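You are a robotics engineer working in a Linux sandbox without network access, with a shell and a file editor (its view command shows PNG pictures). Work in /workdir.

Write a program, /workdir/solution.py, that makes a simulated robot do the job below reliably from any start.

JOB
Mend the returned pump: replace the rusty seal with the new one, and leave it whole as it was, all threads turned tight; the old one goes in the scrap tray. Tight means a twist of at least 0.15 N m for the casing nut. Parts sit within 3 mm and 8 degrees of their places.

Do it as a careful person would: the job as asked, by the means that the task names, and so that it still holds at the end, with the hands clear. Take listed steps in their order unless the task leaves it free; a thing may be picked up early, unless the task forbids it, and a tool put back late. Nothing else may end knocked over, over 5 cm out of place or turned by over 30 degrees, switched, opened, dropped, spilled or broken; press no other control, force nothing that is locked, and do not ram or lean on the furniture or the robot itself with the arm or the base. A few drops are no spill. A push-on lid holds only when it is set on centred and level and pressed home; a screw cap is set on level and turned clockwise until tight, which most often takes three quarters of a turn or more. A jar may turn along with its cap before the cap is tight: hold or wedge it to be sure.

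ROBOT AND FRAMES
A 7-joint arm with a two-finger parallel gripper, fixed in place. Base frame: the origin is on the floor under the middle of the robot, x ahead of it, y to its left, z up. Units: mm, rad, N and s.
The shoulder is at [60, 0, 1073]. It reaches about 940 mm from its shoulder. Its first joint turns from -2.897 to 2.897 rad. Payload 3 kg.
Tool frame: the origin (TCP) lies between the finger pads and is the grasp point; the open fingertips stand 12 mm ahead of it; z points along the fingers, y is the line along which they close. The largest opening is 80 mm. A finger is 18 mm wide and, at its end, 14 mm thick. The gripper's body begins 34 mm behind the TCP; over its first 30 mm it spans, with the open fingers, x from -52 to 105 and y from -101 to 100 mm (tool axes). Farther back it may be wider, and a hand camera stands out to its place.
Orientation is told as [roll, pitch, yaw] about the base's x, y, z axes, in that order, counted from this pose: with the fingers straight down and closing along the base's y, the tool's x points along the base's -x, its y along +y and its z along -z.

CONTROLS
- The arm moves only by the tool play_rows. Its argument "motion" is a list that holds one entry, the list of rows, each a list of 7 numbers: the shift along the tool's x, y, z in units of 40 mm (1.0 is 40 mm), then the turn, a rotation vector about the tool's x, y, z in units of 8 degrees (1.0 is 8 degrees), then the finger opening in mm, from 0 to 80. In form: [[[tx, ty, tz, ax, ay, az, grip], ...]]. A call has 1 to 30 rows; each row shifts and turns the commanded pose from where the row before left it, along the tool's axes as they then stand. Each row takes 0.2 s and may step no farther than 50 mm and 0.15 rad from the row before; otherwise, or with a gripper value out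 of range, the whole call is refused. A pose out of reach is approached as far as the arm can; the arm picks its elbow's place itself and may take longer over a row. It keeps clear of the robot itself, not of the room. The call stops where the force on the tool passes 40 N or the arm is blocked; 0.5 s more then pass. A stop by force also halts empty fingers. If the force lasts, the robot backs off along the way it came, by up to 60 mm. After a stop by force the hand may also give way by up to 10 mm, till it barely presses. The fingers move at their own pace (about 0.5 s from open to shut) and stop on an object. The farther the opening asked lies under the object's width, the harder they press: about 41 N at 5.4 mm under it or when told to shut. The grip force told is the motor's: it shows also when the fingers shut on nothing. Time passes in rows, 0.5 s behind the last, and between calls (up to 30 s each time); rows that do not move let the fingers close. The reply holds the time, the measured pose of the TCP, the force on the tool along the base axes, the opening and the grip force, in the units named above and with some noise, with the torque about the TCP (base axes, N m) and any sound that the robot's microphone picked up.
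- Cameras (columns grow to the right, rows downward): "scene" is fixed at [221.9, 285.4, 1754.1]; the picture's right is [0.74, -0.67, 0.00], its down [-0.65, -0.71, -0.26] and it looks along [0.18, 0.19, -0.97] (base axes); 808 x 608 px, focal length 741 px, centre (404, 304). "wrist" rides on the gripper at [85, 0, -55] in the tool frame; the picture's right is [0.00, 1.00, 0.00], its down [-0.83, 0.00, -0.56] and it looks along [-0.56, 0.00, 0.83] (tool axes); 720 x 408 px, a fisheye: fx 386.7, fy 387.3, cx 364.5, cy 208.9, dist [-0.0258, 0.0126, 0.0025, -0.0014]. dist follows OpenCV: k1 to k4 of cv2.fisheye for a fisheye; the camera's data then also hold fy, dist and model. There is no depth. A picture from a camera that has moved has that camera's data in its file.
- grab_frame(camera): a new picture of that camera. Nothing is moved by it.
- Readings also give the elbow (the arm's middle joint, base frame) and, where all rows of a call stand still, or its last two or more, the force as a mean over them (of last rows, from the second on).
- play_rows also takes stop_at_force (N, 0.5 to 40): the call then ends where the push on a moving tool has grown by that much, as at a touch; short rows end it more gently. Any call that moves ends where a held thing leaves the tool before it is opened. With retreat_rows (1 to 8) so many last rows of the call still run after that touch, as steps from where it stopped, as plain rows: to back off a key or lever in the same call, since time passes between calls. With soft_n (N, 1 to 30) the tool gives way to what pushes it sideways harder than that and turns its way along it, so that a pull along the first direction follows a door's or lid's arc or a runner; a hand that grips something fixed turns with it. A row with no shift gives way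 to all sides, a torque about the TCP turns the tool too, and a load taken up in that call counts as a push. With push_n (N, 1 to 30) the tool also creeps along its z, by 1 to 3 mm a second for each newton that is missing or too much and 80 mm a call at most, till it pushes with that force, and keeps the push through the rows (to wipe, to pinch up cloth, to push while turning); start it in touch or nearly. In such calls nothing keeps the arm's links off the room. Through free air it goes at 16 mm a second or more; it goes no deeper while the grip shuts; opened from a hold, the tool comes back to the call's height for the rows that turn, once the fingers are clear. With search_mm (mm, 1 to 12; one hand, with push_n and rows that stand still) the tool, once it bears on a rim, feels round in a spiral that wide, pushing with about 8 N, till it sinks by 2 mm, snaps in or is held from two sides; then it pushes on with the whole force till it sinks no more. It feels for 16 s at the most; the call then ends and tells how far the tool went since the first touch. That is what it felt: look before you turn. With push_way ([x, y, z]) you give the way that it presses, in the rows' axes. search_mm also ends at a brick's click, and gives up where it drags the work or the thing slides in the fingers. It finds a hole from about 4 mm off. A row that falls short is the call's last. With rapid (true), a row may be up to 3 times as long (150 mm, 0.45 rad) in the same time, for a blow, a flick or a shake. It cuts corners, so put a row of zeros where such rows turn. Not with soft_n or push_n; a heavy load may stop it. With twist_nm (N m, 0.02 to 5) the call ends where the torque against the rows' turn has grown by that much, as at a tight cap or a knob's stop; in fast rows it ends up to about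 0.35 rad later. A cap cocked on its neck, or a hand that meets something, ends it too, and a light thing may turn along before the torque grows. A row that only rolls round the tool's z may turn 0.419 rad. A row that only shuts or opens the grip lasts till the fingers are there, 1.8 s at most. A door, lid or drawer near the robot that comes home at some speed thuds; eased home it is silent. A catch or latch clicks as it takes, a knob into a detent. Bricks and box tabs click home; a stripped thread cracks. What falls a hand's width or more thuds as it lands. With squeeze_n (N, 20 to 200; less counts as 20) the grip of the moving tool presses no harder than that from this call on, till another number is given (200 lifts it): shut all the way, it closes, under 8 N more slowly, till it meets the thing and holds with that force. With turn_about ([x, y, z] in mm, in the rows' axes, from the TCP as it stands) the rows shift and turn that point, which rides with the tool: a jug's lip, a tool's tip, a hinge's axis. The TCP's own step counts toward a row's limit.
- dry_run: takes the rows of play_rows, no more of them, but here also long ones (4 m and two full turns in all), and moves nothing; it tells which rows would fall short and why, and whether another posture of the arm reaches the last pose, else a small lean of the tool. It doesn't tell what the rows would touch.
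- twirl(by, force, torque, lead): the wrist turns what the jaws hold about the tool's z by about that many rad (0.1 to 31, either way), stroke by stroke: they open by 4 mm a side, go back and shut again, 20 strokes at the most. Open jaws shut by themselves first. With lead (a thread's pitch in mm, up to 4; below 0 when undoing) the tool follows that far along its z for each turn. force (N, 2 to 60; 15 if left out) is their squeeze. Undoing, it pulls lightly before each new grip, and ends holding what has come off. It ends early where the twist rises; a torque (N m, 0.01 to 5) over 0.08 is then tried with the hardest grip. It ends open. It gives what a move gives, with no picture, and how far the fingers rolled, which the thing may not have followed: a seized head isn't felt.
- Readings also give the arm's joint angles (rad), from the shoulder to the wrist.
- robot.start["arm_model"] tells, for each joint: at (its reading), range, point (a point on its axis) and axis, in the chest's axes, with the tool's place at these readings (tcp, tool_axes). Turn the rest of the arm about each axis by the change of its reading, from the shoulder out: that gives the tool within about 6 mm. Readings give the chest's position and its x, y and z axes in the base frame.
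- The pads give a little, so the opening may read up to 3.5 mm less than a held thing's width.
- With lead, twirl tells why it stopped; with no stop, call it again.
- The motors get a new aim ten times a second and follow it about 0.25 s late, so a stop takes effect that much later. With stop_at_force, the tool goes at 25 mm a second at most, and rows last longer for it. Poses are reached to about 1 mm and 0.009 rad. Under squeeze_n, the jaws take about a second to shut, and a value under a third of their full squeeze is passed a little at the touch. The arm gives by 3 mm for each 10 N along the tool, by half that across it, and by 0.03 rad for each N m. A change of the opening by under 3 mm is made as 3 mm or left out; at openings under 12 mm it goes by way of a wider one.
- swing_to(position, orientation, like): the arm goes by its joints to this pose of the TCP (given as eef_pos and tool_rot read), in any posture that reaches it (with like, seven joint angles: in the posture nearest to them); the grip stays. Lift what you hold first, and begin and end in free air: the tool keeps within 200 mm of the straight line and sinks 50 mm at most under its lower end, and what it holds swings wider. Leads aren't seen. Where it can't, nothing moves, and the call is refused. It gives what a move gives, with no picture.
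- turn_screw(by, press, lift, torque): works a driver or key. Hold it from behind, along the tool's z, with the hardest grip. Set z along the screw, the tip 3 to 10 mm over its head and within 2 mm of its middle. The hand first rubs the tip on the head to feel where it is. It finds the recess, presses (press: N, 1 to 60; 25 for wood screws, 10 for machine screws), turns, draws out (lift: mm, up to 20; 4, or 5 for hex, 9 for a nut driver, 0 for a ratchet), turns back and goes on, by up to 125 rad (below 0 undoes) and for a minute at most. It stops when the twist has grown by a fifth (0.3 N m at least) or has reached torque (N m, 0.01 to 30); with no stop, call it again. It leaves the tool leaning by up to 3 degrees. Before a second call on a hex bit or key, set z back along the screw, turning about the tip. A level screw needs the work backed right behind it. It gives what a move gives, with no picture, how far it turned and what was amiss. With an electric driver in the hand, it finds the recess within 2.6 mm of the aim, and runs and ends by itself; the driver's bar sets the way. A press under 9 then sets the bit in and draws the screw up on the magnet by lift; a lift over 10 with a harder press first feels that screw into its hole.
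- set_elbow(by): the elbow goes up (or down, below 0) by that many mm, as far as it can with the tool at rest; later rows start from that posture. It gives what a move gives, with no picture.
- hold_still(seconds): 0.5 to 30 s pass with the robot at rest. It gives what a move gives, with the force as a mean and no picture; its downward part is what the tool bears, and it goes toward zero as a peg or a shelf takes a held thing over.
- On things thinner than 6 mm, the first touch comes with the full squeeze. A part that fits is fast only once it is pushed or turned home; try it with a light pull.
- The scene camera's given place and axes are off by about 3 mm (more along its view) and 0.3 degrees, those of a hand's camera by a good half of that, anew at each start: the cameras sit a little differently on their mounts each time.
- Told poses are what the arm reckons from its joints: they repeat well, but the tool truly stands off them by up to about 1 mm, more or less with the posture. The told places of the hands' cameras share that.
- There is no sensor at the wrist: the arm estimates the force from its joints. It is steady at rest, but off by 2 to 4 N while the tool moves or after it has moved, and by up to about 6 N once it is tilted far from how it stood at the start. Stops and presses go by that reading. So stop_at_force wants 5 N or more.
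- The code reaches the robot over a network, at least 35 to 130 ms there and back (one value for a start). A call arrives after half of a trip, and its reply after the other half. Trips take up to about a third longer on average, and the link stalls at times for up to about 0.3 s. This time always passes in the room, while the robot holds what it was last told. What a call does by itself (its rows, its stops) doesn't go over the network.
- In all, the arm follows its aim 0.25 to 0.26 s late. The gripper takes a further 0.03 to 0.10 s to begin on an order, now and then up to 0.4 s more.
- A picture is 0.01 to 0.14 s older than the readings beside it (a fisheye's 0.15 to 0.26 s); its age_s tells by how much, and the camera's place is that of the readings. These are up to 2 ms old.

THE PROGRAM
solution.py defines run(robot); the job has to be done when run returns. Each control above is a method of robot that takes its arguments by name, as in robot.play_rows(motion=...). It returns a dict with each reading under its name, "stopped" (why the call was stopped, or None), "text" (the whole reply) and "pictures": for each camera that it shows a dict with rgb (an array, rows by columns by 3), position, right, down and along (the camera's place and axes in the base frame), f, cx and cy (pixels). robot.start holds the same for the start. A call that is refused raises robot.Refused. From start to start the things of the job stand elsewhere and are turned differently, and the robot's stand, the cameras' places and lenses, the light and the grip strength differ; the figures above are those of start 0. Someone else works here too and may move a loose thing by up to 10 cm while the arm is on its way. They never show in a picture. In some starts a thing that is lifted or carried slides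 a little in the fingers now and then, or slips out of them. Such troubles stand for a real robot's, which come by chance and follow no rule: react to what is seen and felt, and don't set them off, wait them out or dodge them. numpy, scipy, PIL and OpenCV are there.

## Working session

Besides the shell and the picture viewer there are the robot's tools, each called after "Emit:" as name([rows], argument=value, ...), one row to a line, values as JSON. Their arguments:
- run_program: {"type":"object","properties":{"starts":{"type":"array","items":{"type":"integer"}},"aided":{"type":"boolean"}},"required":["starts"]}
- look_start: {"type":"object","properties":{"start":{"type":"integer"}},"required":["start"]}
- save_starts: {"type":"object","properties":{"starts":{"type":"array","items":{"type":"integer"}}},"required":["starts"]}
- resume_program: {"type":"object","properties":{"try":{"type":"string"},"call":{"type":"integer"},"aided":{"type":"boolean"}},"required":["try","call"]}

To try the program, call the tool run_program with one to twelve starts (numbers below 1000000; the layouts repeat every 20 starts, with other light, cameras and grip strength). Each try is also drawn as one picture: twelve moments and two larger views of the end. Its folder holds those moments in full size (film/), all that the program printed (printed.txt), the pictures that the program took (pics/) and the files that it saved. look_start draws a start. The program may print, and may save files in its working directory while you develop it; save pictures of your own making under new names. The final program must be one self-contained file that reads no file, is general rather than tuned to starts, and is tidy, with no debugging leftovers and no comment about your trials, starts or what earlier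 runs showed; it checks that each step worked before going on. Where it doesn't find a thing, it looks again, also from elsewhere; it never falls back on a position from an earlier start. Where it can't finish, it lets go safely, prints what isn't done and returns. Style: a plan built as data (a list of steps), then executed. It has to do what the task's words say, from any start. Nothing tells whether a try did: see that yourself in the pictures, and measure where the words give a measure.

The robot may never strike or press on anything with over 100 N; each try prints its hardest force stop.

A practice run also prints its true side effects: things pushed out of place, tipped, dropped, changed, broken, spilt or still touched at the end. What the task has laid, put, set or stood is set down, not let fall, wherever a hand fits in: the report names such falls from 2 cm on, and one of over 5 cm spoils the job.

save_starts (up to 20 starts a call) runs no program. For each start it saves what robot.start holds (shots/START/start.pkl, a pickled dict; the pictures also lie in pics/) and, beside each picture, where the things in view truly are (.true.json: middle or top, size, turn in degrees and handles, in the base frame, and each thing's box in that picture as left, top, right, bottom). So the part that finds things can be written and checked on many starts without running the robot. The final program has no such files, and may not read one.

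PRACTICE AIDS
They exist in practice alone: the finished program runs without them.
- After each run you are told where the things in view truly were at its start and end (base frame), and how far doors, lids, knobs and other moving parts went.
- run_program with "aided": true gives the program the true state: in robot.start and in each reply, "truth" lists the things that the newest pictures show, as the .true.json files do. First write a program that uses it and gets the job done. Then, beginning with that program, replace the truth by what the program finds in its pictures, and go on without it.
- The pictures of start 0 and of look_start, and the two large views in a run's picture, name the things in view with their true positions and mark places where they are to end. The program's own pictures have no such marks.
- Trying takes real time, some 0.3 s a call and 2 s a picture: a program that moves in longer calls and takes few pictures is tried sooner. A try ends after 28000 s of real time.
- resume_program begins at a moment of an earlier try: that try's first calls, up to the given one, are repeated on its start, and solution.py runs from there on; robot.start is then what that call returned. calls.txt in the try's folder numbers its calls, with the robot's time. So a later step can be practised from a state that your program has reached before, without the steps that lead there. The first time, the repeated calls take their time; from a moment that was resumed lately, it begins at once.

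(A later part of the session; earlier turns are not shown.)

```bash
cd /workdir/dev; cat src/e_arm.py src/f_look.py
```

```text
# ---------------------------------------------------------------------- arm

SHIFT_UNIT, TURN_UNIT, SHUT = 40.0, np.radians(8.0), 0.0
GIVE = 0.3


class Arm:
    """Moves, grips and pictures. aim is the commanded pose, from which all rows count."""

    def __init__(self, robot):
        self.robot, self.state = robot, robot.start
        self.opening = float(np.clip(robot.start["grip_width"], 0.0, 80.0))
        self.least_width = None
        self.aim, self.mount = self.pose, np.zeros(6)

    @property
    def pose(self):
        return Pose(np.array(self.state["eef_pos"], float),
                    Rotation.from_euler("xyz", self.state["tool_rot"]).as_matrix() @ FINGERS_DOWN)

    @property
    def wrist(self):
        return self.state["joint angles"][6]

    @property
    def width(self):
        return self.state["grip_width"]

    @property
    def lifting_force(self):
        return self.state["force"][2]

    def call(self, control, **arguments):
        """Run a control; tells whether it ran to its end."""
        self.state = getattr(self.robot, control)(**arguments)
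        if self.state["stopped"] or control == "twirl" or "push_n" in arguments:
            self.aim = self.pose
        if self.least_width is not None and self.width < self.least_width:
            self.least_width, self.aim = None, self.pose
            raise Dropped("the part slipped out of the fingers")
        return not self.state["stopped"]

    def play(self, rows, **options):
        for first in range(0, len(rows), 30):
            some = np.array(rows[first:first + 30], float)
            for row in some:
                self.aim = self.aim @ Pose(row[:3] * SHIFT_UNIT, turn(row[3:6] * TURN_UNIT))
            self.opening = some[-1, 6]
            if not self.call("play_rows", motion=[some.tolist()], **options):
                return False
        return True

    def rows_to(self, target, step=45.0):
        """Rows along a straight line; the hand turns the way that the wrist's range allows."""
        start = self.aim
        shift = target.p - start.p
        sweep = nearest_angle(bearing(target.p - SHOULDER) - bearing(start.p - SHOULDER), 0.0)
        yaw = nearest_angle(hand_yaw(target) - hand_yaw(start), 0.0)
        if abs(yaw) > 0.3:
            yaw = nearest_angle(yaw, self.wrist + sweep - WRIST_MIDDLE)
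        lean = turn_of(start.R.T @ spin(-yaw) @ target.R)
        count = int(max(np.linalg.norm(shift) / step, np.hypot(yaw, 1.2 * np.linalg.norm(lean)) / 0.13)) + 1
        frames = [spin(yaw * share) @ start.R @ turn(lean * share) for share in np.linspace(0, 1, count + 1)]
        return [[*(before.T @ shift / count / SHIFT_UNIT), *(turn_of(before.T @ after) / TURN_UNIT), self.opening]
                for before, after in zip(frames, frames[1:])]

    def go(self, target, step=45.0, **options):
        """A move through free air, where the measured pose also tells something about the aim."""
        free = self.play(self.rows_to(target, step), **options)
        shift, twist = self.pose.p - self.aim.p, turn_of(self.pose.R @ self.aim.R.T)
        share = 1.0 if np.linalg.norm(shift) > 2.5 or np.linalg.norm(twist) > 0.02 else 0.3
        self.aim = Pose(self.aim.p + share * shift, turn(share * twist) @ self.aim.R)
        return free

    def reach(self, target, within=2.5, step=45.0, **options):
        """Go to a pose, and correct what is left over."""
        for _ in range(3):
            free = self.go(target, step, **options)
            miss = np.linalg.norm(self.pose.p - target.p)
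            if free and miss < within:
                return
        if not free or miss > 4.0:
            raise Trouble("the hand did not get to its place")

    def rise(self, z):
        if self.pose.p[2] < z - 5:
            self.reach(Pose(at_height(self.aim.p, z), self.aim.R), within=20.0)

    def travel(self, target, height):
        """Go up to a safe height, across, and down to the target."""
        if apart(self.pose.p, target.p) > 8 or np.linalg.norm(turn_of(self.pose.R.T @ target.R)) > 0.1:
            self.rise(height)
            if target.p[2] < height - 5:
                self.reach(Pose(at_height(target.p, height), target.R), within=8.0)
        self.reach(target)

    def nudge(self, down, step=2.0, **options):
        """Shift the commanded pose straight down, whatever load the arm is under."""
        count = int(abs(down) / step) + 1
        shift = self.aim.R.T @ UP * -down / count / SHIFT_UNIT
        return self.play([[*shift, 0, 0, 0, self.opening]] * count, **options)

    def still(self, opening):
        return [[0, 0, 0, 0, 0, 0, opening]]

    def roll(self, angle, opening, rate=0.41):
        count = int(abs(angle) / rate) + 1
        return [[0, 0, 0, 0, 0, angle / count / TURN_UNIT, opening]] * count

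    def jaws(self, opening):
        self.least_width = None
        if opening != self.opening:
            self.play(self.still(opening))

    def grip(self, width):
        """Shut the jaws on a part of this width; from now on its loss is noticed."""
        self.jaws(SHUT)
        if not width - 4.5 < self.width < width + 2.0:
            raise Trouble(f"the jaws shut to {self.width:.1f} mm instead of {width:.0f} mm")
        self.least_width = self.width - 5.0

    def look(self, camera="wrist"):
        self.call("hold_still", seconds=0.5)
        picture = self.robot.grab_frame(camera=camera)["pictures"][camera]
        return Shot(picture, self.mount, self.pose, self.width) if camera == "wrist" else Shot(picture)


# ------------------------------------------------------------------ looking

CRUISE, CRUISE_WITH_COVER, OVERLOOK = BENCH + 200, BENCH + 235, BENCH + 330
SEEN = 0.33


class Lookout:
    """What is known of the bench, and the ways to learn it."""

    def __init__(self, robot):
        self.robot, self.arm = robot, Arm(robot)
        self.pump = self.tray = self.bench = self.held = None
        self.parts = {part.name: part for part in [
            *(Part(f"nut {k + 1}", NUT, stud=k) for k in range(3)),
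            Part("cover", COVER), Part("clip", CLIP), Part("impeller", IMPELLER),
            Part("rusty seal", OLD_SEAL), Part("new seal", NEW_SEAL, "lost")]}

    @property
    def level(self):
        return self.pump.p[2]

    @property
    def cruise(self):
        return CRUISE_WITH_COVER if self.held is not None and self.held.kind is COVER else CRUISE

    def placed(self, place, without=None):
        return [part for part in self.parts.values() if part.place == place and part is not without]

    def pump_model(self, without=None):
        model = list(BODY)
        for part in self.placed("pump", without):
            model += raised(part.kind.model, part.kind.seat, *part.seat(Pose(np.zeros(3))).p[:2])
        return model

    def room(self, without=None):
        return Room(self.bench, self.pump, self.pump_model(), self.tray, self.placed("loose", without))

    def floor_at(self, spot):
        """The point under a spot on which a loose part rests."""
        on_plate, in_tray = over(self.pump, np.add(PLATE_SIZE, 8), spot), over(self.tray, TRAY_SIZE, spot)
        decks = [drum.top for drum in self.pump_model() if drum.radius > max(apart(spot, self.pump.p), 20)]
        return at_height(spot, self.level + max(PLATE_TOP * on_plate, TRAY_FLOOR * in_tray, *decks))

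    def stud_yaw(self, offset):
        """Of the hand's yaws that stand at an offset to a stud, the easiest for the wrist."""
        return min((self.pump.yaw + bearing(way) + offset for way in STUD_WAYS),
                   key=lambda yaw: wrist_strain(self.pump.p, yaw + 0.5))

    def overlook(self, point, yaw, height=OVERLOOK):
        self.arm.travel(viewing(at_height(point, BENCH), yaw, height), height)
        return self.arm.look()

    def measure_pump(self, shot):
        model, play = self.pump_model(), (1.5, 1.5, 0, 0, 0, 0.03)
        pose, met = fit([shot], model, self.pump, play, reaches=(6, 4, 3, 2, 1.5, 1.5))
        if met < 0.25:
            turned = [Pose(self.pump.p, spin(yaw) @ self.pump.R) for yaw in np.arange(-0.3, 0.31, 0.02)]
            pose, _ = best_placed([shot], model, self.pump,
                                  [other for pose in turned for other in slid_about(pose, X, Y, 4, 1)])
            pose, met = fit([shot], model, pose, play)
            if met < 0.25:
                raise Trouble("the pump does not look as it should")
        self.pump = pose

    def look_at_pump(self, yaw):
        self.arm.travel(hand_pose(at_height(self.pump.p, self.cruise), yaw), self.cruise)
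        shot = self.arm.look()
        self.measure_pump(shot)
        return shot

    def height_on_pump(self, part, yaw):
        """How far over its seat a part sits on its shaft or stud, or None if it is not there."""
        shot = self.look_at_pump(yaw)
        seat, model = part.seat(self.pump), part.kind.model
        shot.in_front = [(self.pump_model(without=part), self.pump)]
        pose, _ = best_placed([shot], model, seat, [seat.shifted(lift * UP) for lift in np.arange(-1, 36, 0.3)])
        pose, met = fit([shot], model, pose, (0.3, 0.3, 1.0, 0, 0, 0))
        return pose.p[2] - seat.p[2] if met > SEEN else None

    def sight_pump(self):
        """Candidates for the pump from one picture after another."""
        yield from pumps_in(Shot(self.robot.start["pictures"]["scene"]))
        for sweep in (0.0, 0.6, 1.1, -0.6):
            yield from pumps_in(self.overlook(SHOULDER + 480 * heading(sweep), sweep, BENCH + 450))
            yield from pumps_in(self.arm.look("scene"))

    def survey(self):
        """Find the pump, set the hand's camera right on it, map the bench and find the tray and the new seal."""
        for sighting in self.sight_pump():
            ahead = bearing(sighting.p - SHOULDER)
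            far = [self.overlook(sighting.p, ahead)]
            near = [pose for pose in pumps_in(far[0]) if apart(pose.p, sighting.p) < 60]
            if near:
                break
        else:
            raise Trouble("the pump is nowhere to be seen")
        far += [self.overlook(near[0].p + 110 * heading(ahead + way), ahead + yaw)
                for way, yaw in ((1.6, -1.4), (3.1, 0.0), (-1.6, 1.6))]
        close = []
        for yaw, aside, height in ((2.9, 0, 210), (1.5, 60, 225), (1.5, -60, 225), (0.0, 0, 210), (-1.5, 0, 210)):
            point = at_height(near[0].p, BENCH + height) + aside * heading(ahead + yaw + np.pi / 2)
            self.arm.travel(hand_pose(point, ahead + yaw), CRUISE)
            close.append(self.arm.look())
        model = self.pump_model()
        pose, _ = best_placed(close, model, near[0], slid_about(near[0], X, Y, 6, 1))
        pose, met = fit(close + far, model, pose, (3, 3, 2, 0, 0, 0.05), mount=self.arm.mount,
                        reaches=(9, 7, 5, 4, 3, 2, 1.5, 1.5, 1.5))
        if met < 0.35:
            raise Trouble("the pump's outline does not fit the pictures")
        self.pump, self.bench = square_to_plate(pose, far), BenchMap(pose.p)
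        for shot in far + [Shot(self.robot.start["pictures"]["scene"])]:
            self.bench.add(shot)
        self.find_tray(far)
        self.bench.bare |= self.bench.inside(self.tray, np.add(TRAY_SIZE, 30))
        self.find(self.parts["new seal"], far)

    def lookouts(self, near, shots=()):
        """Pictures of the bench, from near a point at first and then from all around the pump."""
        yield from shots
        if near is not None:
            for yaw in (0.0, 1.5):
                yield self.overlook(near, bearing(near - SHOULDER) + yaw)
        ahead = bearing(self.pump.p - SHOULDER)
        for way, yaw in ((1.6, 0.0), (3.1, 1.5), (-1.6, 0.0), (-1.6, -1.3), (0.0, 1.5), (1.6, 1.5)):
            point = self.pump.p + (190 if way else 120) * heading(ahead + way)
            yield self.overlook(point, bearing(point - SHOULDER) + yaw)
            yield self.arm.look("scene")

    def find_tray(self, shots=()):
        for shot in self.lookouts(None if self.tray is None else self.tray.p, shots):
            tray = tray_in(shot)
            if tray is not None and apart(tray.p, self.pump.p) < 480:
                self.tray = tray
                return shot
        raise Trouble("the scrap tray is nowhere to be seen")

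    def find(self, part, shots=()):
        """Search for a part on its seat, where it was last, all over the bench, and on and around the pump."""
        last, part.place = None if part.pose is None else part.middle, "lost"
        if last is not None and apart(last, part.seat(self.pump).p) < 25:
            if self.height_on_pump(part, self.stud_yaw(np.pi)) is not None:
                part.place = "pump"
                return
        room, tried = self.room(), []
        for spot in self.suspects(part, last, shots):
            if room.from_edge[self.bench.cells(spot)] > 6 and all(apart(spot, other) > 10 for other in tried):
                tried.append(spot)
                if self.identify(part, spot, room):
                    return
        raise Trouble(f"the {part.name} is nowhere to be seen")

    def suspects(self, part, last, shots):
        """Spots at which a part may lie, the likelier ones first."""
        kind = part.kind
        others = [other for other in self.placed("loose") if other.kind.radius > 0.7 * kind.radius]
        if last is not None and last[2] < self.level + kind.height + 20:
            yield last
        for count, shot in enumerate(self.lookouts(last, shots)):
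            shot.in_front = [(PUMP_BULK, self.pump)]
            for colour in kind.colours:
                spots = shot.blobs(colour, self.level + 0.6 * kind.height, *kind.area)
                for spot in sorted(spots, key=lambda spot: apart(spot, self.pump.p if last is None else last)):
                    if apart(spot, self.pump.p) > 50 and all(apart(spot, other.middle) > other.kind.radius
                                                             for other in others):
                        yield spot
            if count == 1 and last is not None and apart(last, self.pump.p) < 90:
                yield self.pump.p
        yield self.pump.p
        yield from (self.pump.carry(72 * heading(angle)) for angle in YAWS[::2])

    def close_views(self, spot, room):
        """Two pictures of a spot, from as near as there is room and from different sides."""
        shots, into_pump, inward = [], self.pump.inverse(), heading(bearing(SHOULDER - spot))
        yaws = sorted(YAWS, key=lambda yaw: wrist_strain(spot, yaw))
        for lift, pull_in, yaw in product((65, 110, 160, 210), (0, 40, 80, 120), yaws):
            hand = hand_pose(spot + lift * UP + pull_in * inward, yaw)
            ray = hand.inverse().carry(spot) - EYE
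            screened = hidden(PUMP_BULK, into_pump.carry(hand.carry(EYE)), into_pump.carry(spot))
            if (ray @ SIGHT > 0.9 * np.linalg.norm(ray) and (not screened or apart(spot, self.pump.p) < 40)
                    and all(abs(nearest_angle(yaw - hand_yaw(shot.hand), 0.0)) > 1.0 for shot in shots)
                    and room.gap_of_hand(hand, 80.0) > 8):
                self.arm.travel(hand, CRUISE)
                self.arm.jaws(80.0)
                shots.append(self.arm.look())
                shots[-1].in_front = [(self.pump_model(), self.pump)]
                if len(shots) == 2:
                    break
        return shots

    def identify(self, part, spot, room):
        """Look whether a part lies near a spot, and which way up."""
        kind, floor = part.kind, self.floor_at(spot)
        shots = self.close_views(floor + kind.height * UP, room)
        pose, met = lying_pose(shots, kind, floor, 40.0 if kind is COVER or apart(spot, self.pump.p) < 40 else 16.0)
        taken = [other.pose for other in self.placed("loose")] + [other.seat(self.pump) for other in self.placed("pump")]
        if met < SEEN or any(np.linalg.norm(other.p - pose.p) < 7 for other in taken):
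            return False
        part.place, part.pose = "loose", pose
        return True


def square_to_plate(pump, shots):
    """The pump's pose, turned by whole studs so that its axes are those of its base plate."""
    def bench_in_corners(pose):
        corners = pose.carry([[(x, y, PLATE_TOP) for x, y in product((-58, -50, 50, 58), repeat=2)]])
        return sum(np.sum(shot.sample(shot.masks["bench"], corners) & shot.shows(corners)) for shot in shots)
    return min((Pose(pump.p, spin(bearing(way)) @ pump.R) for way in STUD_WAYS), key=bench_in_corners)


def lying_pose(shots, kind, spot, reach):
    """Of the ways in which a part can rest near a spot, the one that the pictures show, and the share of edges met."""
    large = kind is COVER
    soft = [shot.softened(3.0 if large else 1.5) for shot in shots]
    found = []
    for tilt, roll in kind.rests:
        flat = tilt in (0.0, np.pi)
        guesses = []
        for yaw in (YAWS if not flat else YAWS[:8] if large else YAWS[:1]):
            pose = kind.resting(spin(yaw) @ turn(tilt * Y) @ spin(roll), spot)
            guesses.append(best_placed(soft, kind.model, pose, slid_about(pose, X, Y, reach, 2.5 if large else 1.2)))
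        lean = 0.15 if large and tilt else 0.05
        for pose, _ in sorted(guesses, key=lambda guess: -guess[1])[:3]:
            pose, met = fit(shots, kind.model, pose, (3, 3, 20 * lean, lean, lean, 0.15),
                            reaches=(7, 5, 4, 3, 2, 1.5, 1.5, 1.5))
            found.append((best_placed(shots, kind.model, pose, [pose])[1], pose, met))
    _, pose, met = max(found, key=lambda entry: entry[0])
    return Pose(pose.p, spin(pose.yaw)) if pose.tilt < 0.06 else pose, met
```

```bash
cd /workdir/dev; cat src/g_handle.py
```

```text
# ----------------------------------------------------------------- handling

class Handler(Lookout):
    """Takes loose parts and sets them down."""

    def grasp_for(self, part):
        """The hand pose and the width at which to take a loose part."""
        room, options = self.room(without=part), []
        for cost, hand, width in grasps(part.kind, part.pose, part.pose.yaw if part.kind is COVER else self.stud_yaw(np.pi)):
            gap = room.gap_of_hand(hand, opening_for(width))
            if gap > 3:
                options.append((cost - min(gap, 18), hand, width))
        if not options:
            raise Trouble(f"there is no room for the hand at the {part.name}")
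        return min(options, key=lambda option: option[0])[1:]

    def examine(self, part):
        """Measure a loose part from just above the place where it should be; tells whether it is there."""
        kind, (hand, width) = part.kind, self.grasp_for(part)
        self.arm.travel(hand.shifted(60 * UP), self.cruise)
        self.arm.jaws(opening_for(width))
        shots = [self.arm.look()]
        shots[0].in_front = [(self.pump_model(), self.pump)]
        pose, _ = best_placed(shots, kind.model, part.pose, slid_about(part.pose, X, Y, 10, 0.7))
        pose, met = fit(shots, kind.model, pose, (2, 2, 0.3, 0, 0, 0.1 * (kind is COVER or pose.tilt > LEANING)))
        if met > SEEN:
            part.pose = pose
        return met > SEEN

    def measure_held(self, shot):
        """Check that the held part still sits in the hand as it was taken, and refine its place there."""
        part, hand = self.held, shot.hand
        model, taken, twist = part.kind.model, hand @ part.pose, 0.03 * (part.kind is COVER)
        pad = hand.carry(PAD * UP)
        tipped = [Pose(pad + frame @ (taken.p - pad), frame @ taken.R)
                  for frame in (turn(hand.R[:, 1] * angle) for angle in np.arange(-0.24, 0.25, 0.04))]
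        slid, _ = best_placed([shot], model, taken,
                              [other for pose in tipped for other in slid_about(pose, hand.R[:, 0], hand.axis, 7, 0.5)])
        _, slid_met = fit([shot], model, slid, (1.5, 1, 1.5, 0, 0.05, twist), hand.R)
        pose, _ = best_placed([shot], model, taken, slid_about(taken, hand.R[:, 0], hand.R[:, 1], 1.5, 0.25))
        pose, met = fit([shot], model, pose, (0.5, 0.5, 0.3, 0, 0.003, twist), hand.R, reaches=(2, 1.5, 1.5, 1.5))
        if met < max(0.15, 0.65 * slid_met):
            raise Trouble(f"the {part.name} has shifted in the fingers")
        part.pose = hand.inverse() @ pose
        shot.in_front = [(model, pose)]

    def take(self, part, pose, width):
        self.arm.grip(width)
        self.held, part.place, part.pose = part, "hand", self.arm.pose.inverse() @ pose

    def release(self, place):
        part, self.held = self.held, None
        part.place, part.pose = place, self.arm.pose @ part.pose
        self.arm.jaws(opening_for(self.arm.width + 1.0))

    def come_down(self, target, gaps):
        """Approach slowly from above, in stages."""
        for gap in gaps:
            if not self.arm.go(target.shifted(gap * UP), step=12.0 if gap > 5 else 3.0, stop_at_force=10):
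                if self.arm.pose.p[2] > target.p[2] + gap + 1.5:
                    raise Trouble("the hand touched something on its way down")

    def pick_up(self, part):
        """Take a loose part, or note it as lost if it is not in its place."""
        there, part.place = self.examine(part), "lost"
        if there:
            hand, width = self.grasp_for(part)
            self.arm.travel(hand.shifted(60 * UP), self.cruise)
            self.arm.jaws(opening_for(width))
            self.come_down(hand, (22, 7, 0))
            self.take(part, part.pose, width)
            self.arm.reach(self.arm.aim.shifted(25 * UP), within=5.0)

    def free_spots(self, part):
        """Places on the bench near the pump that leave room around a part and its neighbours, the best first."""
        kind, room, points = part.kind, self.room(), self.bench.points
        from_pump, from_shoulder = self.bench.distances(self.pump.p), self.bench.distances(SHOULDER)
        lack = (np.maximum(kind.radius + 45 - room.gaps_at(0), 0) + np.maximum(kind.radius + 80 - room.from_edge, 0)
                + np.maximum(kind.radius + 140 - from_pump, 0) + np.maximum(abs(from_shoulder - 540) - 170, 0))
        for other in self.placed("loose"):
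            if COVER in (kind, other.kind):
                lack += np.maximum(150 - self.bench.distances(other.middle), 0)
        cost = np.where(over(self.tray, TRAY_SIZE, points), np.inf, from_pump + 8 * lack)[::3, ::3]
        return [at_height(point, self.level) for point in points[::3, ::3].reshape(-1, 3)[cost.argsort(axis=None)[:300]]]

    def landing_at(self, spots):
        """The hand's pose for putting the held part on the first spot that has room, and the fall that is left.
        A part that comes to lie on its side is laid so that the next grasp can set it upright."""
        part, room, opening = self.held, self.room(), opening_for(self.arm.width + 1.0)
        turns = np.abs(np.pi - np.abs(YAWS - np.pi))
        for cost, rest, fall in landings(part.kind, part.pose)[:14]:
            regrasps = grasps(part.kind, rest @ part.pose) if (rest @ part.pose).tilt > part.kind.steady else []
            regrasps = [(hand, width) for cost, hand, width in regrasps if cost < regrasps[0][0] + 20]
            for spot in spots:
                frames = [Pose(spot, spin(hand_yaw(self.arm.aim) + yaw)) for yaw in YAWS]
                gaps = np.array([room.gap_of_hand(frame @ rest, opening) for frame in frames])
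                for k in np.argsort(turns - np.minimum(gaps, 22)):
                    if gaps[k] > 8 and (not regrasps or any(
                            all(room.gap_of_hand(frames[k] @ Pose(0 * UP, spin(roll)) @ hand, opening_for(width)) > 12
                                for roll in (-0.3, 0.3)) for hand, width in regrasps)):
                        return frames[k] @ rest, fall
        raise Trouble(f"there is no room to put the {part.name} down")

    def set_down(self, spots):
        arm, part = self.arm, self.held
        hand, fall = self.landing_at(spots)
        arm.travel(hand.shifted(40 * UP), self.cruise)
        self.come_down(hand, (14,))
        for _ in range(4):
            before = arm.pose.p[2]
            arm.go(hand.shifted(-4 * UP * (fall < 0.5)), step=1.3, stop_at_force=6)
            if arm.pose.p[2] < hand.p[2] + 1.5 or arm.pose.p[2] > before - 0.6:
                break
        self.release("loose")
        if part.pose.tilt < 0.1 and fall < 2.0:
            part.pose = Pose(self.floor_at(part.pose.p), spin(part.pose.yaw))
        else:
            part.place = "lost"
        arm.reach(arm.aim.shifted((part.kind.height + 25) * UP), within=8.0)

    def park(self):
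        self.set_down(self.free_spots(self.held))
```

```bash
cd /workdir/dev; cat src/h_job.py src/i_plan.py
```

```text
# ------------------------------------------------------------------- repair

FINGERTIP, DEEPEST, SEATED = 12.3, STUD_TIP - 42, 1.4
PITCH, THREAD, STROKE, TIGHT = 1.0, 6.0, 4.7, 0.18
WRIST_HIGH, WRIST_LOW = 1.5, -3.1
PROBES = [np.zeros(3), *(0.8 * heading(k * np.pi / 3) for k in (0, 2, 4, 1, 3, 5))]


class Job(Handler):
    """The steps of the repair. Each goes by where its part is, so that it can be tried again after a mishap."""

    def fetch(self, part, upright=True):
        """Get a part into the hand from wherever it is. To have it upright in the upright hand,
        it is set down and taken anew as often as that needs."""
        for _ in range(24):
            if part.place == "lost":
                self.find(part)
            elif part.place == "loose":
                self.pick_up(part)
            elif part.place == "pump" and part.kind is NUT:
                self.unscrew(part)
            elif part.place == "pump":
                self.pull_off(part)
            elif upright and part.pose.tilt < np.pi - 0.08:
                self.park()
            else:
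                return
        raise Trouble(f"the {part.name} cannot be taken as it has to be")

    def take_off(self, part):
        """Take a part off the pump and lay it aside."""
        if part.place == "lost":
            self.find(part)
        if part.place == "pump" or apart(part.middle, self.pump.p) < 100:
            self.fetch(part, upright=False)
            self.park()

    def scrap(self, part):
        """Take a part off the pump and put it into the tray."""
        if part.place == "lost":
            self.find(part)
        if part.place == "pump" or not self.in_tray(part):
            self.find_tray()
            self.fetch(part, upright=False)
            self.set_down([self.floor_at(self.tray.carry((x, y, 0)))
                           for x, y in product((0, 15, -15, 30, -30), (0, 12, -12))])
            self.find_tray()
            self.find(part)
        if not self.in_tray(part):
            raise Trouble(f"the {part.name} is not in the tray")

    def in_tray(self, part):
        return over(self.tray, np.subtract(TRAY_SIZE, 15), part.middle) and part.middle[2] < self.level + TRAY_RIM

    def locate(self, part, yaw):
        """Measure where a part sits on the pump; returns its height over its seat."""
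        height = self.height_on_pump(part, yaw)
        if height is None and part.pose is not None:
            part.place = "lost"
            raise Trouble(f"the {part.name} is not on the pump")
        height = 0.0 if height is None or height < SEATED else height
        part.pose = part.seat(self.pump).shifted(height * UP)
        return height

    def check_seated(self, part, yaw):
        if self.locate(part, yaw) > 0:
            raise Trouble(f"the {part.name} does not sit on its seat")

    def pull_off(self, part):
        kind, arm = part.kind, self.arm
        yaw = self.stud_yaw(0.0 if kind is COVER else np.pi)
        self.locate(part, yaw)
        arm.jaws(opening_for(kind.width + 2.0 * (kind is IMPELLER)))
        hand = hand_pose(part.pose.p + kind.grip * UP, nearest_angle(self.pump.yaw, yaw, np.pi / 3))
        hand = at_least(hand, self.level + DEEPEST)
        arm.reach(at_least(hand.shifted(25 * UP), self.level + STUD_TIP + 22))
        self.come_down(hand, (18, 6, 0))
        self.take(part, part.pose, kind.width)
        arm.nudge(-14.0, step=2.0)
        if not arm.go(Pose(at_height(hand.p, self.cruise), hand.R), step=10.0):
            raise Trouble(f"the {part.name} does not come off")

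    def hand_for(self, pose, yaw):
        """The hand pose, at about this yaw, that gives the held part a pose."""
        held, upright = self.held.pose, hand_pose(pose.p, yaw).R
        if self.held.kind is COVER:
            return min((Pose(pose.p, spin(bearing(way)) @ pose.R) @ held.inverse() for way in STUD_WAYS),
                       key=lambda hand: abs(nearest_angle(hand_yaw(hand) - yaw, 0.0)))
        frame = swing_between(upright @ held.axis, pose.axis) @ upright
        return Pose(pose.p - frame @ held.p, frame)

    def line_up(self, part, yaw, entry):
        """Bring the held part over its seat and measure both; returns the hand's pose at the seat."""
        arm = self.arm
        above = self.hand_for(part.seat(self.pump), yaw)
        arm.travel(Pose(at_height(above.p, self.cruise), above.R), self.cruise)
        arm.reach(at_least(above.shifted((entry + 25) * UP), self.level + STUD_TIP + 30))
        shot = arm.look()
        self.measure_held(shot)
        if part.kind is not COVER:
            self.measure_pump(shot)
        seat = part.seat(self.pump)
        if part.kind is NUT:
            stud = seat.shifted(-NUT.seat * UP)
            stud, _ = best_placed([shot], STUD, stud, slid_about(stud, X, Y, 2.5, 0.25))
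            stud, met = fit([shot], STUD, stud, (1, 1, 0, 0, 0, 0), reaches=(2, 1.5, 1.5))
            seat = stud.shifted(NUT.seat * UP) if met > 0.4 else seat
        return self.hand_for(seat, yaw)

    def thread(self, hand, entry):
        """Feel the held part onto the tip of its shaft or studs, which it meets entry mm over the hand's goal."""
        self.come_down(hand, (entry + 16, entry + 8))
        for offset in PROBES:
            self.come_down(hand.shifted(offset), (entry + 3,))
            if self.push_to(hand.p[2] + entry - 5.0, 10.0) < 2.0:
                return
            self.arm.nudge(-3.5, step=4.0)
        raise Trouble(f"the {self.held.name} does not go on")

    def push_to(self, z, force):
        """Push down until the hand is at this height or bears this force; returns what is left to go."""
        arm, idle = self.arm, self.arm.lifting_force
        arm.nudge(arm.pose.p[2] - z, step=1.3, stop_at_force=force)
        for _ in range(12):
            left, spare = arm.pose.p[2] - z, force - (arm.lifting_force - idle)
            if left < 0.6 or spare < 3:
                break
            arm.nudge(min(left + 0.5, GIVE * spare), step=1.5)
        left = arm.pose.p[2] - z
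        arm.nudge(arm.aim.p[2] - arm.pose.p[2], step=3.0)
        return left

    def press_home(self, part, force):
        """Press on a fitted part with the fingertips; tells by how much it stands too high."""
        arm = self.arm
        top = part.seat(self.pump).p + (part.kind.height + FINGERTIP) * UP
        hand = hand_pose(top, self.stud_yaw(np.pi))
        arm.travel(at_least(hand, self.level + SHAFT_TIP + 28), self.cruise)
        arm.jaws(13.0 if part.kind is not CLIP else 4.0)
        self.come_down(hand, (8,))
        return self.push_to(top[2] - 1.5, force) - 1.5

    def fit_on_shaft(self, part):
        kind, yaw = part.kind, self.stud_yaw(np.pi)
        entry, force = SHAFT_TIP - kind.seat, 16.0 if kind is IMPELLER else 30.0
        self.fetch(part)
        hand = self.line_up(part, yaw, entry)
        self.thread(hand, entry)
        self.push_to(max(hand.p[2], self.level + DEEPEST), force)
        self.release("pump")
        if self.press_home(part, force) > 2.0:
            raise Trouble(f"the {part.name} is not home")
        self.check_seated(part, yaw)

    def fit_cover(self, part):
        yaw, entry = self.stud_yaw(0.0), STUD_TIP - COVER.seat - COVER_EARS
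        if part.place == "loose":
            self.look_at_pump(yaw)
        self.fetch(part)
        hand = self.line_up(part, yaw, entry)
        self.thread(hand, entry)
        if self.push_to(hand.p[2] - 1.0, 18.0) > 2.5:
            raise Trouble("the cover does not go down over the studs")
        self.release("pump")
        self.check_seated(part, yaw)

    def wound_yaw(self, wrist):
        """The hand's yaw over the pump with the last joint at about this angle."""
        return bearing(self.pump.p - SHOULDER) - wrist

    def wind_wrist(self, angle):
        self.arm.play(self.arm.roll(angle - self.arm.wrist, self.arm.opening))

    def stroke(self, point, angle):
        """Centre the open hand on a nut, turn the nut once, let go and turn back."""
        arm, opening = self.arm, opening_for(NUT.width)
        rows = (arm.rows_to(hand_pose(point, hand_yaw(arm.aim))) + arm.still(SHUT) + arm.roll(angle, SHUT)
                + arm.still(opening) + arm.roll(-angle, opening))
        if not arm.play(rows):
            raise Trouble("the hand was stopped while it turned a nut")

    def comes_free(self):
        """Pull lightly at the gripped nut, and leave it lifted if it follows."""
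        before = self.arm.pose.p[2]
        self.arm.nudge(-3.0, step=3.5)
        if self.arm.pose.p[2] - before > 1.7:
            return True
        self.arm.nudge(3.0, step=3.5)
        return False

    def unscrew(self, part):
        arm, opening = self.arm, opening_for(NUT.width)
        height = self.locate(part, self.wound_yaw(WRIST_HIGH))
        grip = part.pose.p + NUT.grip * UP
        arm.jaws(opening)
        arm.reach(hand_pose(at_height(grip, self.cruise), hand_yaw(arm.aim)))
        self.wind_wrist(WRIST_HIGH)
        self.come_down(hand_pose(grip, hand_yaw(arm.aim)), (22, 8, 0))
        seat, rise = part.seat(self.pump), PITCH * STROKE / (2 * np.pi)
        while height + rise < THREAD:
            self.stroke(seat.p + (NUT.grip + height + rise / 2) * UP, -STROKE)
            height += rise
        height = max(height, THREAD)
        for _ in range(8):
            arm.go(hand_pose(seat.p + (NUT.grip + height) * UP, hand_yaw(arm.aim)))
            arm.jaws(SHUT)
            arm.play(arm.roll(-STROKE, SHUT))
            held = arm.pose.inverse() @ seat.shifted(height * UP)
            if self.comes_free():
                self.take(part, arm.pose @ held, NUT.width)
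                arm.go(arm.aim.shifted(16 * UP), step=4.0)
                return
            arm.play(arm.still(opening) + arm.roll(STROKE, opening))
        raise Trouble(f"the {part.name} does not come off")

    def screw_on(self, part):
        arm, yaw, entry = self.arm, self.wound_yaw(WRIST_LOW), STUD_TIP - NUT.seat
        self.fetch(part)
        hand = self.line_up(part, yaw, entry)
        self.thread(hand, entry)
        self.push_to(hand.p[2] + THREAD - 1.0, 7.0)
        self.release("pump")
        self.wind_wrist(WRIST_LOW)
        grip, height = at_height(arm.aim.p, self.level + NUT.seat + NUT.grip), THREAD
        while height > -0.5:
            height -= PITCH * STROKE / (2 * np.pi)
            self.stroke(grip + max(height, 0.0) * UP, STROKE)
        for _ in range(3):
            arm.call("twirl", by=4.0, lead=PITCH, force=30, torque=TIGHT)
            if "twist" in (arm.state["stopped"] or ""):
                break
        else:
            raise Trouble(f"the {part.name} does not get tight")
        self.check_seated(part, yaw)

    def recover(self):
        """After a mishap, note what the hand has lost, get it into free air and lay aside what it holds."""
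        arm = self.arm
        if self.held is not None and arm.least_width is None:
            part, self.held = self.held, None
            part.place, part.pose = "lost", arm.pose @ part.pose
        if self.held is None and arm.opening < arm.width:
            arm.jaws(opening_for(arm.width))
        arm.rise(self.cruise)
        if self.held is not None:
            self.park()

    def withdraw(self):
        self.arm.rise(OVERLOOK)


def at_least(pose, z):
    return Pose(at_height(pose.p, max(pose.p[2], z)), pose.R)


# --------------------------------------------------------------------- plan

NUTS = ("nut 1", "nut 2", "nut 3")
PLAN = [
    ("survey",),
    *(("take_off", part) for part in (*NUTS, "cover", "clip", "impeller")),
    ("scrap", "rusty seal"),
    *(("fit_on_shaft", part) for part in ("new seal", "impeller", "clip")),
    ("fit_cover", "cover"),
    *(("screw_on", nut) for nut in NUTS),
    ("withdraw",),
]
ATTEMPTS = 6


def carry_out(job, step):
    """Try a step until it works; tells whether it did."""
    action, *names = step
    for attempt in range(ATTEMPTS):
        try:
            if attempt:
                job.recover()
            getattr(job, action)(*(job.parts[name] for name in names))
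            return True
        except (Trouble, job.robot.Refused) as trouble:
            print(f"{' '.join(step)}: {trouble}")
    return False


def run(robot):
    job = Job(robot)
    for index, step in enumerate(PLAN):
        if not carry_out(job, step):
            carry_out(job, ("recover",))
            print("Not done:", "; ".join(" ".join(step) for step in PLAN[index:]))
            return
    print("The pump has its new seal and is closed tight.")
```

```bash
cd /workdir/dev; ls; ls ../runs | tail -30; cat drops.py; cat util.py; cat wrap.py; cat build.py; cat view.py; cat sh.sh; cat t13.py
```

```text
build.py
drops.py
e1.py
e10.py
e11.py
e12.py
e13.py
e14.py
e15.py
e16.py
e17.py
e2.py
e3.py
e4.py
e5.py
e6.py
e7.py
e8.py
e9.py
ed.py
lg.sh
lib.py
mont.py
o.png
sh.sh
src
src_024
src_027
t1.py
t10.py
t11.py
t12.py
t13.py
t14.py
t15.py
t16.py
t2.py
t3.py
t4.py
t5.py
t6.py
t7.py
t8.py
t9.py
util.py
view.py
wrap.py
x1.py
024_start8
024_start9
025_start0
025_start15
025_start17
025_start2
025_start6
025_start8
026_start15
026_start17
027_start0
027_start1
027_start10
027_start11
027_start2
027_start3
027_start4
027_start5
027_start6
027_start7
027_start8
027_start9
028_start0
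028_start10
028_start12
028_start13
028_start14
028_start16
028_start18
028_start19
import sys,glob,re
for f in sorted(glob.glob(f'/workdir/runs/{sys.argv[1]}*/log.txt')):
    L=open(f).read().split('\n'); print('==',f.split('/')[-2])
    for i,l in enumerate(L):
        if 'slipped' in l:
            inj=[x for x in L[max(0,i-5):i] if x.startswith('INJECT')]
            n=0
            for m in L[i+1:]:
                if m.startswith(' <identify'): n+=1
                if m.startswith(' <find') or m.startswith('STEP'): break
            m=re.sub(r' returned pump:\S*','',m); m=re.sub(r'(casing nut|casing cover|impeller clip|vaned impeller|new seal|rusty seal):','',m)
            call=[x for x in L[:i] if x.startswith('  #')][-1].split()[0]
            print(call,l[6:].split(':')[0],inj[0].split(' at ')[1] if inj else 'REAL',f'n{n}',m[6:135])
import pickle, glob, sys, os
def load_src(names):
    g={'__name__':'sol'}
    import types
    m=types.ModuleType('sol'); sys.modules['sol']=m
    src=''.join(open(f).read() for f in sorted(glob.glob('/workdir/dev/src/*.py')) if os.path.basename(f)[0] in names)
    exec(compile(src,'sol','exec'), m.__dict__)
    return m
import numpy as np, cv2
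def shot(S, f, mount=np.zeros(6)):
    d=pickle.load(open(f,'rb'))
    wrist=d['pic'].get('model')=='fisheye'
    s=S.Shot(d['pic'], mount, S.Pose(d['p'],d['R']) if wrist else None, d.get('grip',80)); s.truth=d.get('truth'); s.name=f
    return s
def overlay(S, s, items, zoom=3, pad=15, box=None):
    L=[S.Outline(s,m,p) for m,p in items]
    px=np.concatenate([l.pixels for l in L])
    if box is None:
        lo=np.maximum(px.min(0)-pad,0).astype(int); hi=np.minimum(px.max(0)+pad,s.rgb.shape[1::-1]).astype(int)
    else: lo,hi=np.array(box[:2]),np.array(box[2:])
    im=s.picture['rgb'][lo[1]:hi[1],lo[0]:hi[0],::-1]
    if zoom>20: zoom=zoom/max(im.shape[:2])
    im=cv2.resize(im,None,fx=zoom,fy=zoom,interpolation=cv2.INTER_CUBIC)
    for q in px:
        x,y=(q-lo+0.5)*zoom-0.5; cv2.circle(im,(int(round(x*8)),int(round(y*8))),7,(255,0,255),-1,cv2.LINE_AA,3)
    return im
def sheet(ims, cols, out, labels=None):
    h=max(i.shape[0] for i in ims); w=max(i.shape[1] for i in ims); rows=(len(ims)+cols-1)//cols
    W=np.zeros((rows*h,cols*w,3),np.uint8)
    for k,i in enumerate(ims):
        W[k//cols*h:k//cols*h+i.shape[0],k%cols*w:k%cols*w+i.shape[1]]=i
        if labels: cv2.putText(W,labels[k],(k%cols*w+4,k//cols*h+14),0,0.45,(255,255,255),1)
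    cv2.imwrite(out,W)
def tr(truth,name): return [t for t in truth if t['name']==name]
def dims(S, cases, model, reach=3):
    """cases: list of (shot,pose). prints radial / height corrections for each edge of the model"""
    from dataclasses import replace
    groups={}
    for i,d in enumerate(model):
        for e in ('rim','sides','base'):
            if getattr(d,e) is not None: groups.setdefault((d.radius,d.foot,d.top,e,round(np.hypot(d.x,d.y))),[]).append(i)
    for (r,f,t,e,off),idx in groups.items():
        m=_unseen(model)
        for i in idx: m[i]=replace(m[i],**{e:getattr(model[i],e)})
        A=[];B=[];W=[]
        for s,p in cases:
            try: l=S.Outline(s,m,p)
            except ValueError: continue
            if not len(l.points): continue
            mis,w=l.seek(reach)
            C=np.array([[model[i].x,model[i].y,0] for i in idx]); d=l.points[:,None]-C; d[...,2]=0
            k=np.abs(np.linalg.norm(d,axis=2)-r).argmin(1); out=d[np.arange(len(k)),k]/r
            J=[np.sum((s.project(p.carry(l.points+0.01*v))-l.pixels)*l.normals,1)/0.01 for v in (out,S.UP)]
            A.append(np.array(J).T);B.append(mis);W.append(w)
        if not A: continue
        A,B,W=map(np.concatenate,(A,B,W)); x=np.zeros(2)
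        for tol in (3,1.5,1,1,1):
            w=W/(1+((B-A@x)/tol)**2); x=np.linalg.solve(A.T@(w[:,None]*A)+np.eye(2)*1,A.T@(w*B))
        res=B-A@x
        print(f'  r={r} z={f}..{t} off={off} {e:5s} n={len(B)} dr={x[0]:+.2f} dz={x[1]:+.2f} w={W.mean():.2f} in1px={np.mean(W*(np.abs(res)<1))/W.mean():.2f} mad={np.median(np.abs(res)):.2f}')
def true_pose(S,t,yaw=None):
    return S.Pose(np.array([*t['centre'][:2],t['foot_top_z'][0]],float), S.spin(np.radians(t['yaw']+90)))
def run_shots(S, run, pick=None):
    """shots of a run, keyed by harness call number"""
    meta=pickle.load(open(f'/workdir/runs/{run}/meta.pkl','rb'))
    files=[f for f in sorted(glob.glob(f'/workdir/runs/{run}/pics/*.png'), key=lambda f:int(os.path.basename(f).split('_')[0])) if not os.path.basename(f).startswith('000')]
    files=files[len(files)-len(meta['shots']):] if len(files)>=len(meta['shots']) else files
    out={}
    for d,f in zip(meta['shots'],files):
        if pick is not None and d['n'] not in pick: continue
        pic=dict(d['meta'],rgb=cv2.imread(f)[...,::-1].copy())
        s=S.Shot(pic,d['mount'],S.Pose(d['p'],d['R']),d['grip']) if d['camera']=='wrist' else S.Shot(pic)
        s.d=d; s.file=f; s.n=d['n']; s.truth=d['truth']; out[d['n']]=s
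    return out, meta

def _unseen(model):
    from dataclasses import replace
    return [replace(d, rim=None, sides=None, base=None) for d in model]


# ===================== development harness (not part of the final program)
import pickle as _pk, time as _time, copy as _copy, traceback as _tb
_LOG = open("log.txt", "w")
_S = dict(n=0, truth=None, shots=[], job=None, t0=_time.time())
_NAMES = {"nut": "casing nut", "cover": "casing cover", "clip": "impeller clip", "impeller": "vaned impeller"}
def _log(*a): _LOG.write(" ".join(str(x) for x in a) + "\n"); _LOG.flush()
def _r(v, d=1): return str(np.round(np.asarray(v, float), d).tolist()).replace(" ", "")
def _tr(names):
    return " ".join(f"{t['name']}:{_r(t['centre'],0)}/y{t['yaw']:.0f}/t{t.get('tilt')}" for t in (_S['truth'] or []) if t['name'] in names).replace(".0", "")
def _tname(part): return _NAMES.get(part.name.split()[0], part.name)
class _Spy:
    def __init__(s, robot): s._r = robot; s.start = robot.start; s.Refused = robot.Refused; _S['truth'] = robot.start.get('truth')
    def __getattr__(s, name):
        def call(**kw):
            r = getattr(s._r, name)(**kw); _S['n'] += 1
            if r.get('truth'): _S['truth'] = r['truth']
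            if name == 'grab_frame': return r
            opts = {k: v for k, v in kw.items() if k != 'motion'}
            extra = [l for l in r['text'].split('\n') if any(w in l for w in ('heard', 'went', 'twist', 'fingers', 'short'))]
            if name != 'hold_still':
                _log(f"  #{_S['n']} {'rows%d' % len(kw['motion'][0]) if 'motion' in kw else name} {opts or ''} t{r['t']} p{_r(r['eef_pos'])} a{_r(np.array(r['eef_pos'])-_S['job'].arm.aim.p)} r{_r(r['tool_rot'],3)} F{_r(r['force'])} m{r['moment'][2]} w{r['grip_width']}/{r['grip_force']} q{_r(np.array(r['joint angles'])[[0,2,6]],2)} e{r['elbow'][2]:.0f}",
                     ('STOP ' + r['stopped'][:70 if 'limit' not in r['stopped'] else 300]) if r['stopped'] else '', extra or '')
            return r
        return call
_look = Arm.look
def _look2(self, camera="wrist"):
    s = _look(self, camera); s.n = _S['n']; job = _S['job']
    _S['shots'].append(dict(n=s.n, camera=camera, meta={k: v for k, v in s.picture.items() if k != 'rgb'}, p=self.pose.p, R=self.pose.R, grip=self.width, truth=_S['truth'], step=_S.get('step'),
        mount=self.mount.copy(), pump=None if job.pump is None else (job.pump.p, job.pump.R), parts={k: (p.place, None if p.pose is None else (p.pose.p, p.pose.R)) for k, p in job.parts.items()}))
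    return s
Arm.look = _look2
_fit = fit
def fit(shots, model, pose, play, *a, **k):
    out, met = _fit(shots, model, pose, play, *a, **k)
    _log(f"  FIT {_tb.extract_stack()[-2].name} pics{[getattr(s,'n',0) for s in shots]} p{_r(out.p,2)} d{_r(out.p-pose.p,2)} yaw{np.degrees(out.yaw):.2f} tilt{np.degrees(out.tilt):.1f} met{met:.2f}", _r(k['mount'], 4) if 'mount' in k else '')
    return out, met
def _trace(name):
    f = getattr(Job, name)
    def g(self, *a, **k):
        part = next((x for x in a if isinstance(x, Part)), self.held)
        res = None
        try:
            res = f(self, *a, **k); return res
        finally:
            if part is not None: _log(f" <{name}{'=%.2f' % res if isinstance(res, (float, bool, np.bool_)) else ''} {part.name} {part.place} {'' if part.pose is None else _r(part.pose.p,2)+' tilt%.1f'%np.degrees(np.pi-part.pose.tilt if part.place=='hand' else part.pose.tilt)} | {_tr((_tname(part),'returned pump'))}")
    setattr(Job, name, g)
for _n in ('examine', 'identify', 'measure_held', 'take', 'release', 'press_home', 'line_up', 'height_on_pump', 'find'): _trace(_n)
import random as _random
_D = dict(left=None, z=0, count=0)
_take0, _play0 = Job.take, Arm.play
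def _take(self, part, pose, width):
    _take0(self, part, pose, width)
    if 'rng' not in _D: _D['rng'] = _random.Random(hash((round(float(self.pump.p[0]), 3), SLIPS)))
    rng = _D['rng']; chance = SLIPS if not ONLY else SLIPS * any(o in part.name for o in ONLY.split(','))
    hot = rng.random() < chance * 0.5 ** _D.get(_S['step'], 0)
    _D.update(left=rng.randint(1, 26) if hot else None, z=self.arm.pose.p[2], name=part.name)
def _play(self, rows, **options):
    if _D['left'] is None or self.least_width is None or options: return _play0(self, rows, **options)
    pose = self.aim
    for k, row in enumerate(rows):
        pose = pose @ Pose(np.array(row[:3]) * SHIFT_UNIT, turn(np.array(row[3:6]) * TURN_UNIT))
        if pose.p[2] > _D['z'] + 20: _D['left'] -= 1
        if _D['left'] <= 0: break
    else:
        if pose.p[2] > _D['z'] + 20: _D['left'] -= 3
        return _play0(self, rows)
    _D['left'] = None; _D[_S['step']] = _D.get(_S['step'], 0) + 1
    tail = [list(r) for r in rows[k:k + 3]] + [[0] * 7 for _ in range(max(0, k + 3 - len(rows)))]
    for r in tail: r[6] = min(self.width + 7, 80)
    _log(f"INJECT {_D['name']} at {_r(pose.p - _S['job'].pump.p, 0)}")
    return _play0(self, list(rows[max(0,k-24):k]) + tail + [[0] * 7])
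Job.take, Arm.play = _take, _play
_carry = carry_out
def carry_out(job, step):
    _S['job'] = job; _S['step'] = step
    _log(f"STEP {step} call {_S['n']} real {_time.time()-_S['t0']:.0f}")
    _S.setdefault('states', {})[_S['n']] = _copy.deepcopy(dict(step=step, pump=job.pump and (job.pump.p, job.pump.R), tray=job.tray and (job.tray.p, job.tray.R), mount=job.arm.mount, opening=job.arm.opening, least=job.arm.least_width,
        held=job.held and job.held.name, bench=job.bench and (job.bench.points[120, 120], np.packbits(job.bench.bare)), parts={k: (p.place, None if p.pose is None else (p.pose.p, p.pose.R)) for k, p in job.parts.items()}))
    try: return _carry(job, step)
    finally: _pk.dump(dict(shots=_S['shots'], states=_S['states']), open("meta.pkl", "wb"))
_print = print
def print(*a): _log("PRINT", *a); _print(*a)
_run = run
def _restore(job, st):
    job.pump = st['pump'] and Pose(*st['pump']); job.tray = st['tray'] and Pose(*st['tray']); job.arm.mount[:] = st['mount']; job.arm.opening = st['opening']; job.arm.least_width = st['least']
    if st['bench']:
        job.bench = BenchMap(st['bench'][0]); job.bench.bare = np.unpackbits(st['bench'][1]).reshape(job.bench.bare.shape).astype(bool)
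    for k, (place, pose) in st['parts'].items(): job.parts[k].place, job.parts[k].pose = place, pose and Pose(*pose)
    job.held = st['held'] and job.parts[st['held']]
def run(robot):
    robot = _Spy(robot)
    try:
        if RESUME is None:
            if LAST is not None: del PLAN[LAST:]
            return _run(robot)
        import base64, zlib
        n, st = _pk.loads(zlib.decompress(base64.b64decode(RESUME))); _S['n'] = n
        job = Job(robot); _restore(job, st); _S['job'] = job
        if 'experiment' in globals(): return experiment(job)
        for step in PLAN[PLAN.index(st['step']):LAST]:
            if not carry_out(job, step): print("Not done", step); return
    finally:
        _log("END", _S['n'], f"real {_time.time()-_S['t0']:.0f}", _tr(('casing nut', 'casing cover', 'impeller clip', 'vaned impeller', 'new seal', 'rusty seal', 'returned pump', 'scrap tray')))
        _pk.dump(dict(shots=_S['shots'], states=_S.get('states')), open("meta.pkl", "wb"))
"""build.py [final | last=N | resume=runs/X@call | extra=file]"""
import sys, glob, pickle, base64, zlib, ast
o=dict(a.split('=') if '=' in a else (a,1) for a in sys.argv[1:])
src=''.join(open(f).read() for f in sorted(glob.glob('/workdir/dev/src/*.py')))
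if 'final' not in o:
    res=None
    if 'resume' in o:
        d,n=o['resume'].split('@'); st=pickle.load(open(f'/workdir/{d}/meta.pkl','rb'))['states']
        res=base64.b64encode(zlib.compress(pickle.dumps((int(n),st[int(n)])))).decode()
    src+=open('/workdir/dev/wrap.py').read()+f"\nRESUME={res!r}\nLAST={o.get('last')}\nSLIPS={o.get('slips',0)}\nONLY={o.get('only')!r}\n"
    if 'extra' in o: src+=open(o['extra']).read()
ast.parse(src); open('/workdir/solution.py','w').write(src); print(len(src.split('\n')),'lines')
"""view.py run:n[,n..] ... -> sheet of pictures"""
from util import *
S=load_src('abcd')
ims=[];labels=[]
for a in sys.argv[1:]:
    run,ns=a.split(':'); meta=pickle.load(open(f'/workdir/runs/{run}/meta.pkl','rb')); alln=[d['n'] for d in meta['shots']]
    want=[]
    for n in ns.split(','):
        k=int(n.split('+')[1]) if '+' in n else 0
        want.append([m for m in alln if m>=int(n.split('+')[0])][k])
    sh,_=run_shots(S,run,set(want))
    for n in want: ims.append(cv2.resize(sh[n].picture['rgb'][...,::-1],(720,408))); labels.append(f'{run} {n}')
sheet(ims,2,'o.png',labels)
#!/bin/bash
# sh.sh run from-pattern [lines]
awk -v p="$2" 'index($0,p){f=1} f' /workdir/runs/$1/log.txt | head -${3:-60} | sed -e "s/{'stop_at_force': \([0-9.]*\)}/S\1/" -e 's/STOP stopped in row \([0-9]*\): the force on the tool changed by as much as was.*/STOP\1/' -e 's/ returned pump:[^ ]*//' -e 's/ q\[[^]]*\]//' -e 's/ t[0-9.]* p/ p/' | cut -c1-${4:-170}
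from util import *
import collections
S=load_src('abcdefgh')
class R: start=dict(grip_width=80,eef_pos=[0,0,0],tool_rot=[0,0,0])
def job_at(s):
    j=S.Job(R); d=s.d; j.pump=S.Pose(*d['pump'])
    for k,(pl,po) in d['parts'].items(): j.parts[k].place={'bench':'loose','tray':'loose'}.get(pl,pl); j.parts[k].pose=po and S.Pose(*po)
    return j
if __name__=='__main__':
  D=collections.defaultdict(list)
  for run in sorted(glob.glob('/workdir/runs/02[67]_*')):
    run=os.path.basename(run); meta=pickle.load(open(f'/workdir/runs/{run}/meta.pkl','rb'))
    first={}
    for d in meta['shots']:
        if d['step'][0] in('take_off','scrap') and 'nut' not in d['step'][1]: first.setdefault(d['step'][1],d['n'])
    shots,_=run_shots(S,run,set(first.values()))
    order=['cover','clip','impeller','rusty seal']
    for name,n in first.items():
        s=shots[n]; j=job_at(s); j.measure_pump(s); j.look_at_pump=lambda yaw:s
        rec=[]; f=S.fit
        def g(*a,**k):
            r=f(*a,**k); rec.append(r); return r
        S.fit=g
        j.height_on_pump(j.parts[name],0); p,met=rec[-1]; D[name].append((p.p[2]-j.level-j.parts[name].kind.seat,met))
        k=order.index(name)
        if k>0:
            prev=j.parts[order[k-1]]; j.height_on_pump(prev,0); p,met=rec[-1]; D['absent '+prev.name].append((p.p[2]-j.level-prev.kind.seat,met))
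        S.fit=f
  for k,v in D.items():
    v=np.array(v); print(k,'h',np.round(v[:,0],1).tolist(),'\n   met',np.round(v[:,1],2).tolist())
```

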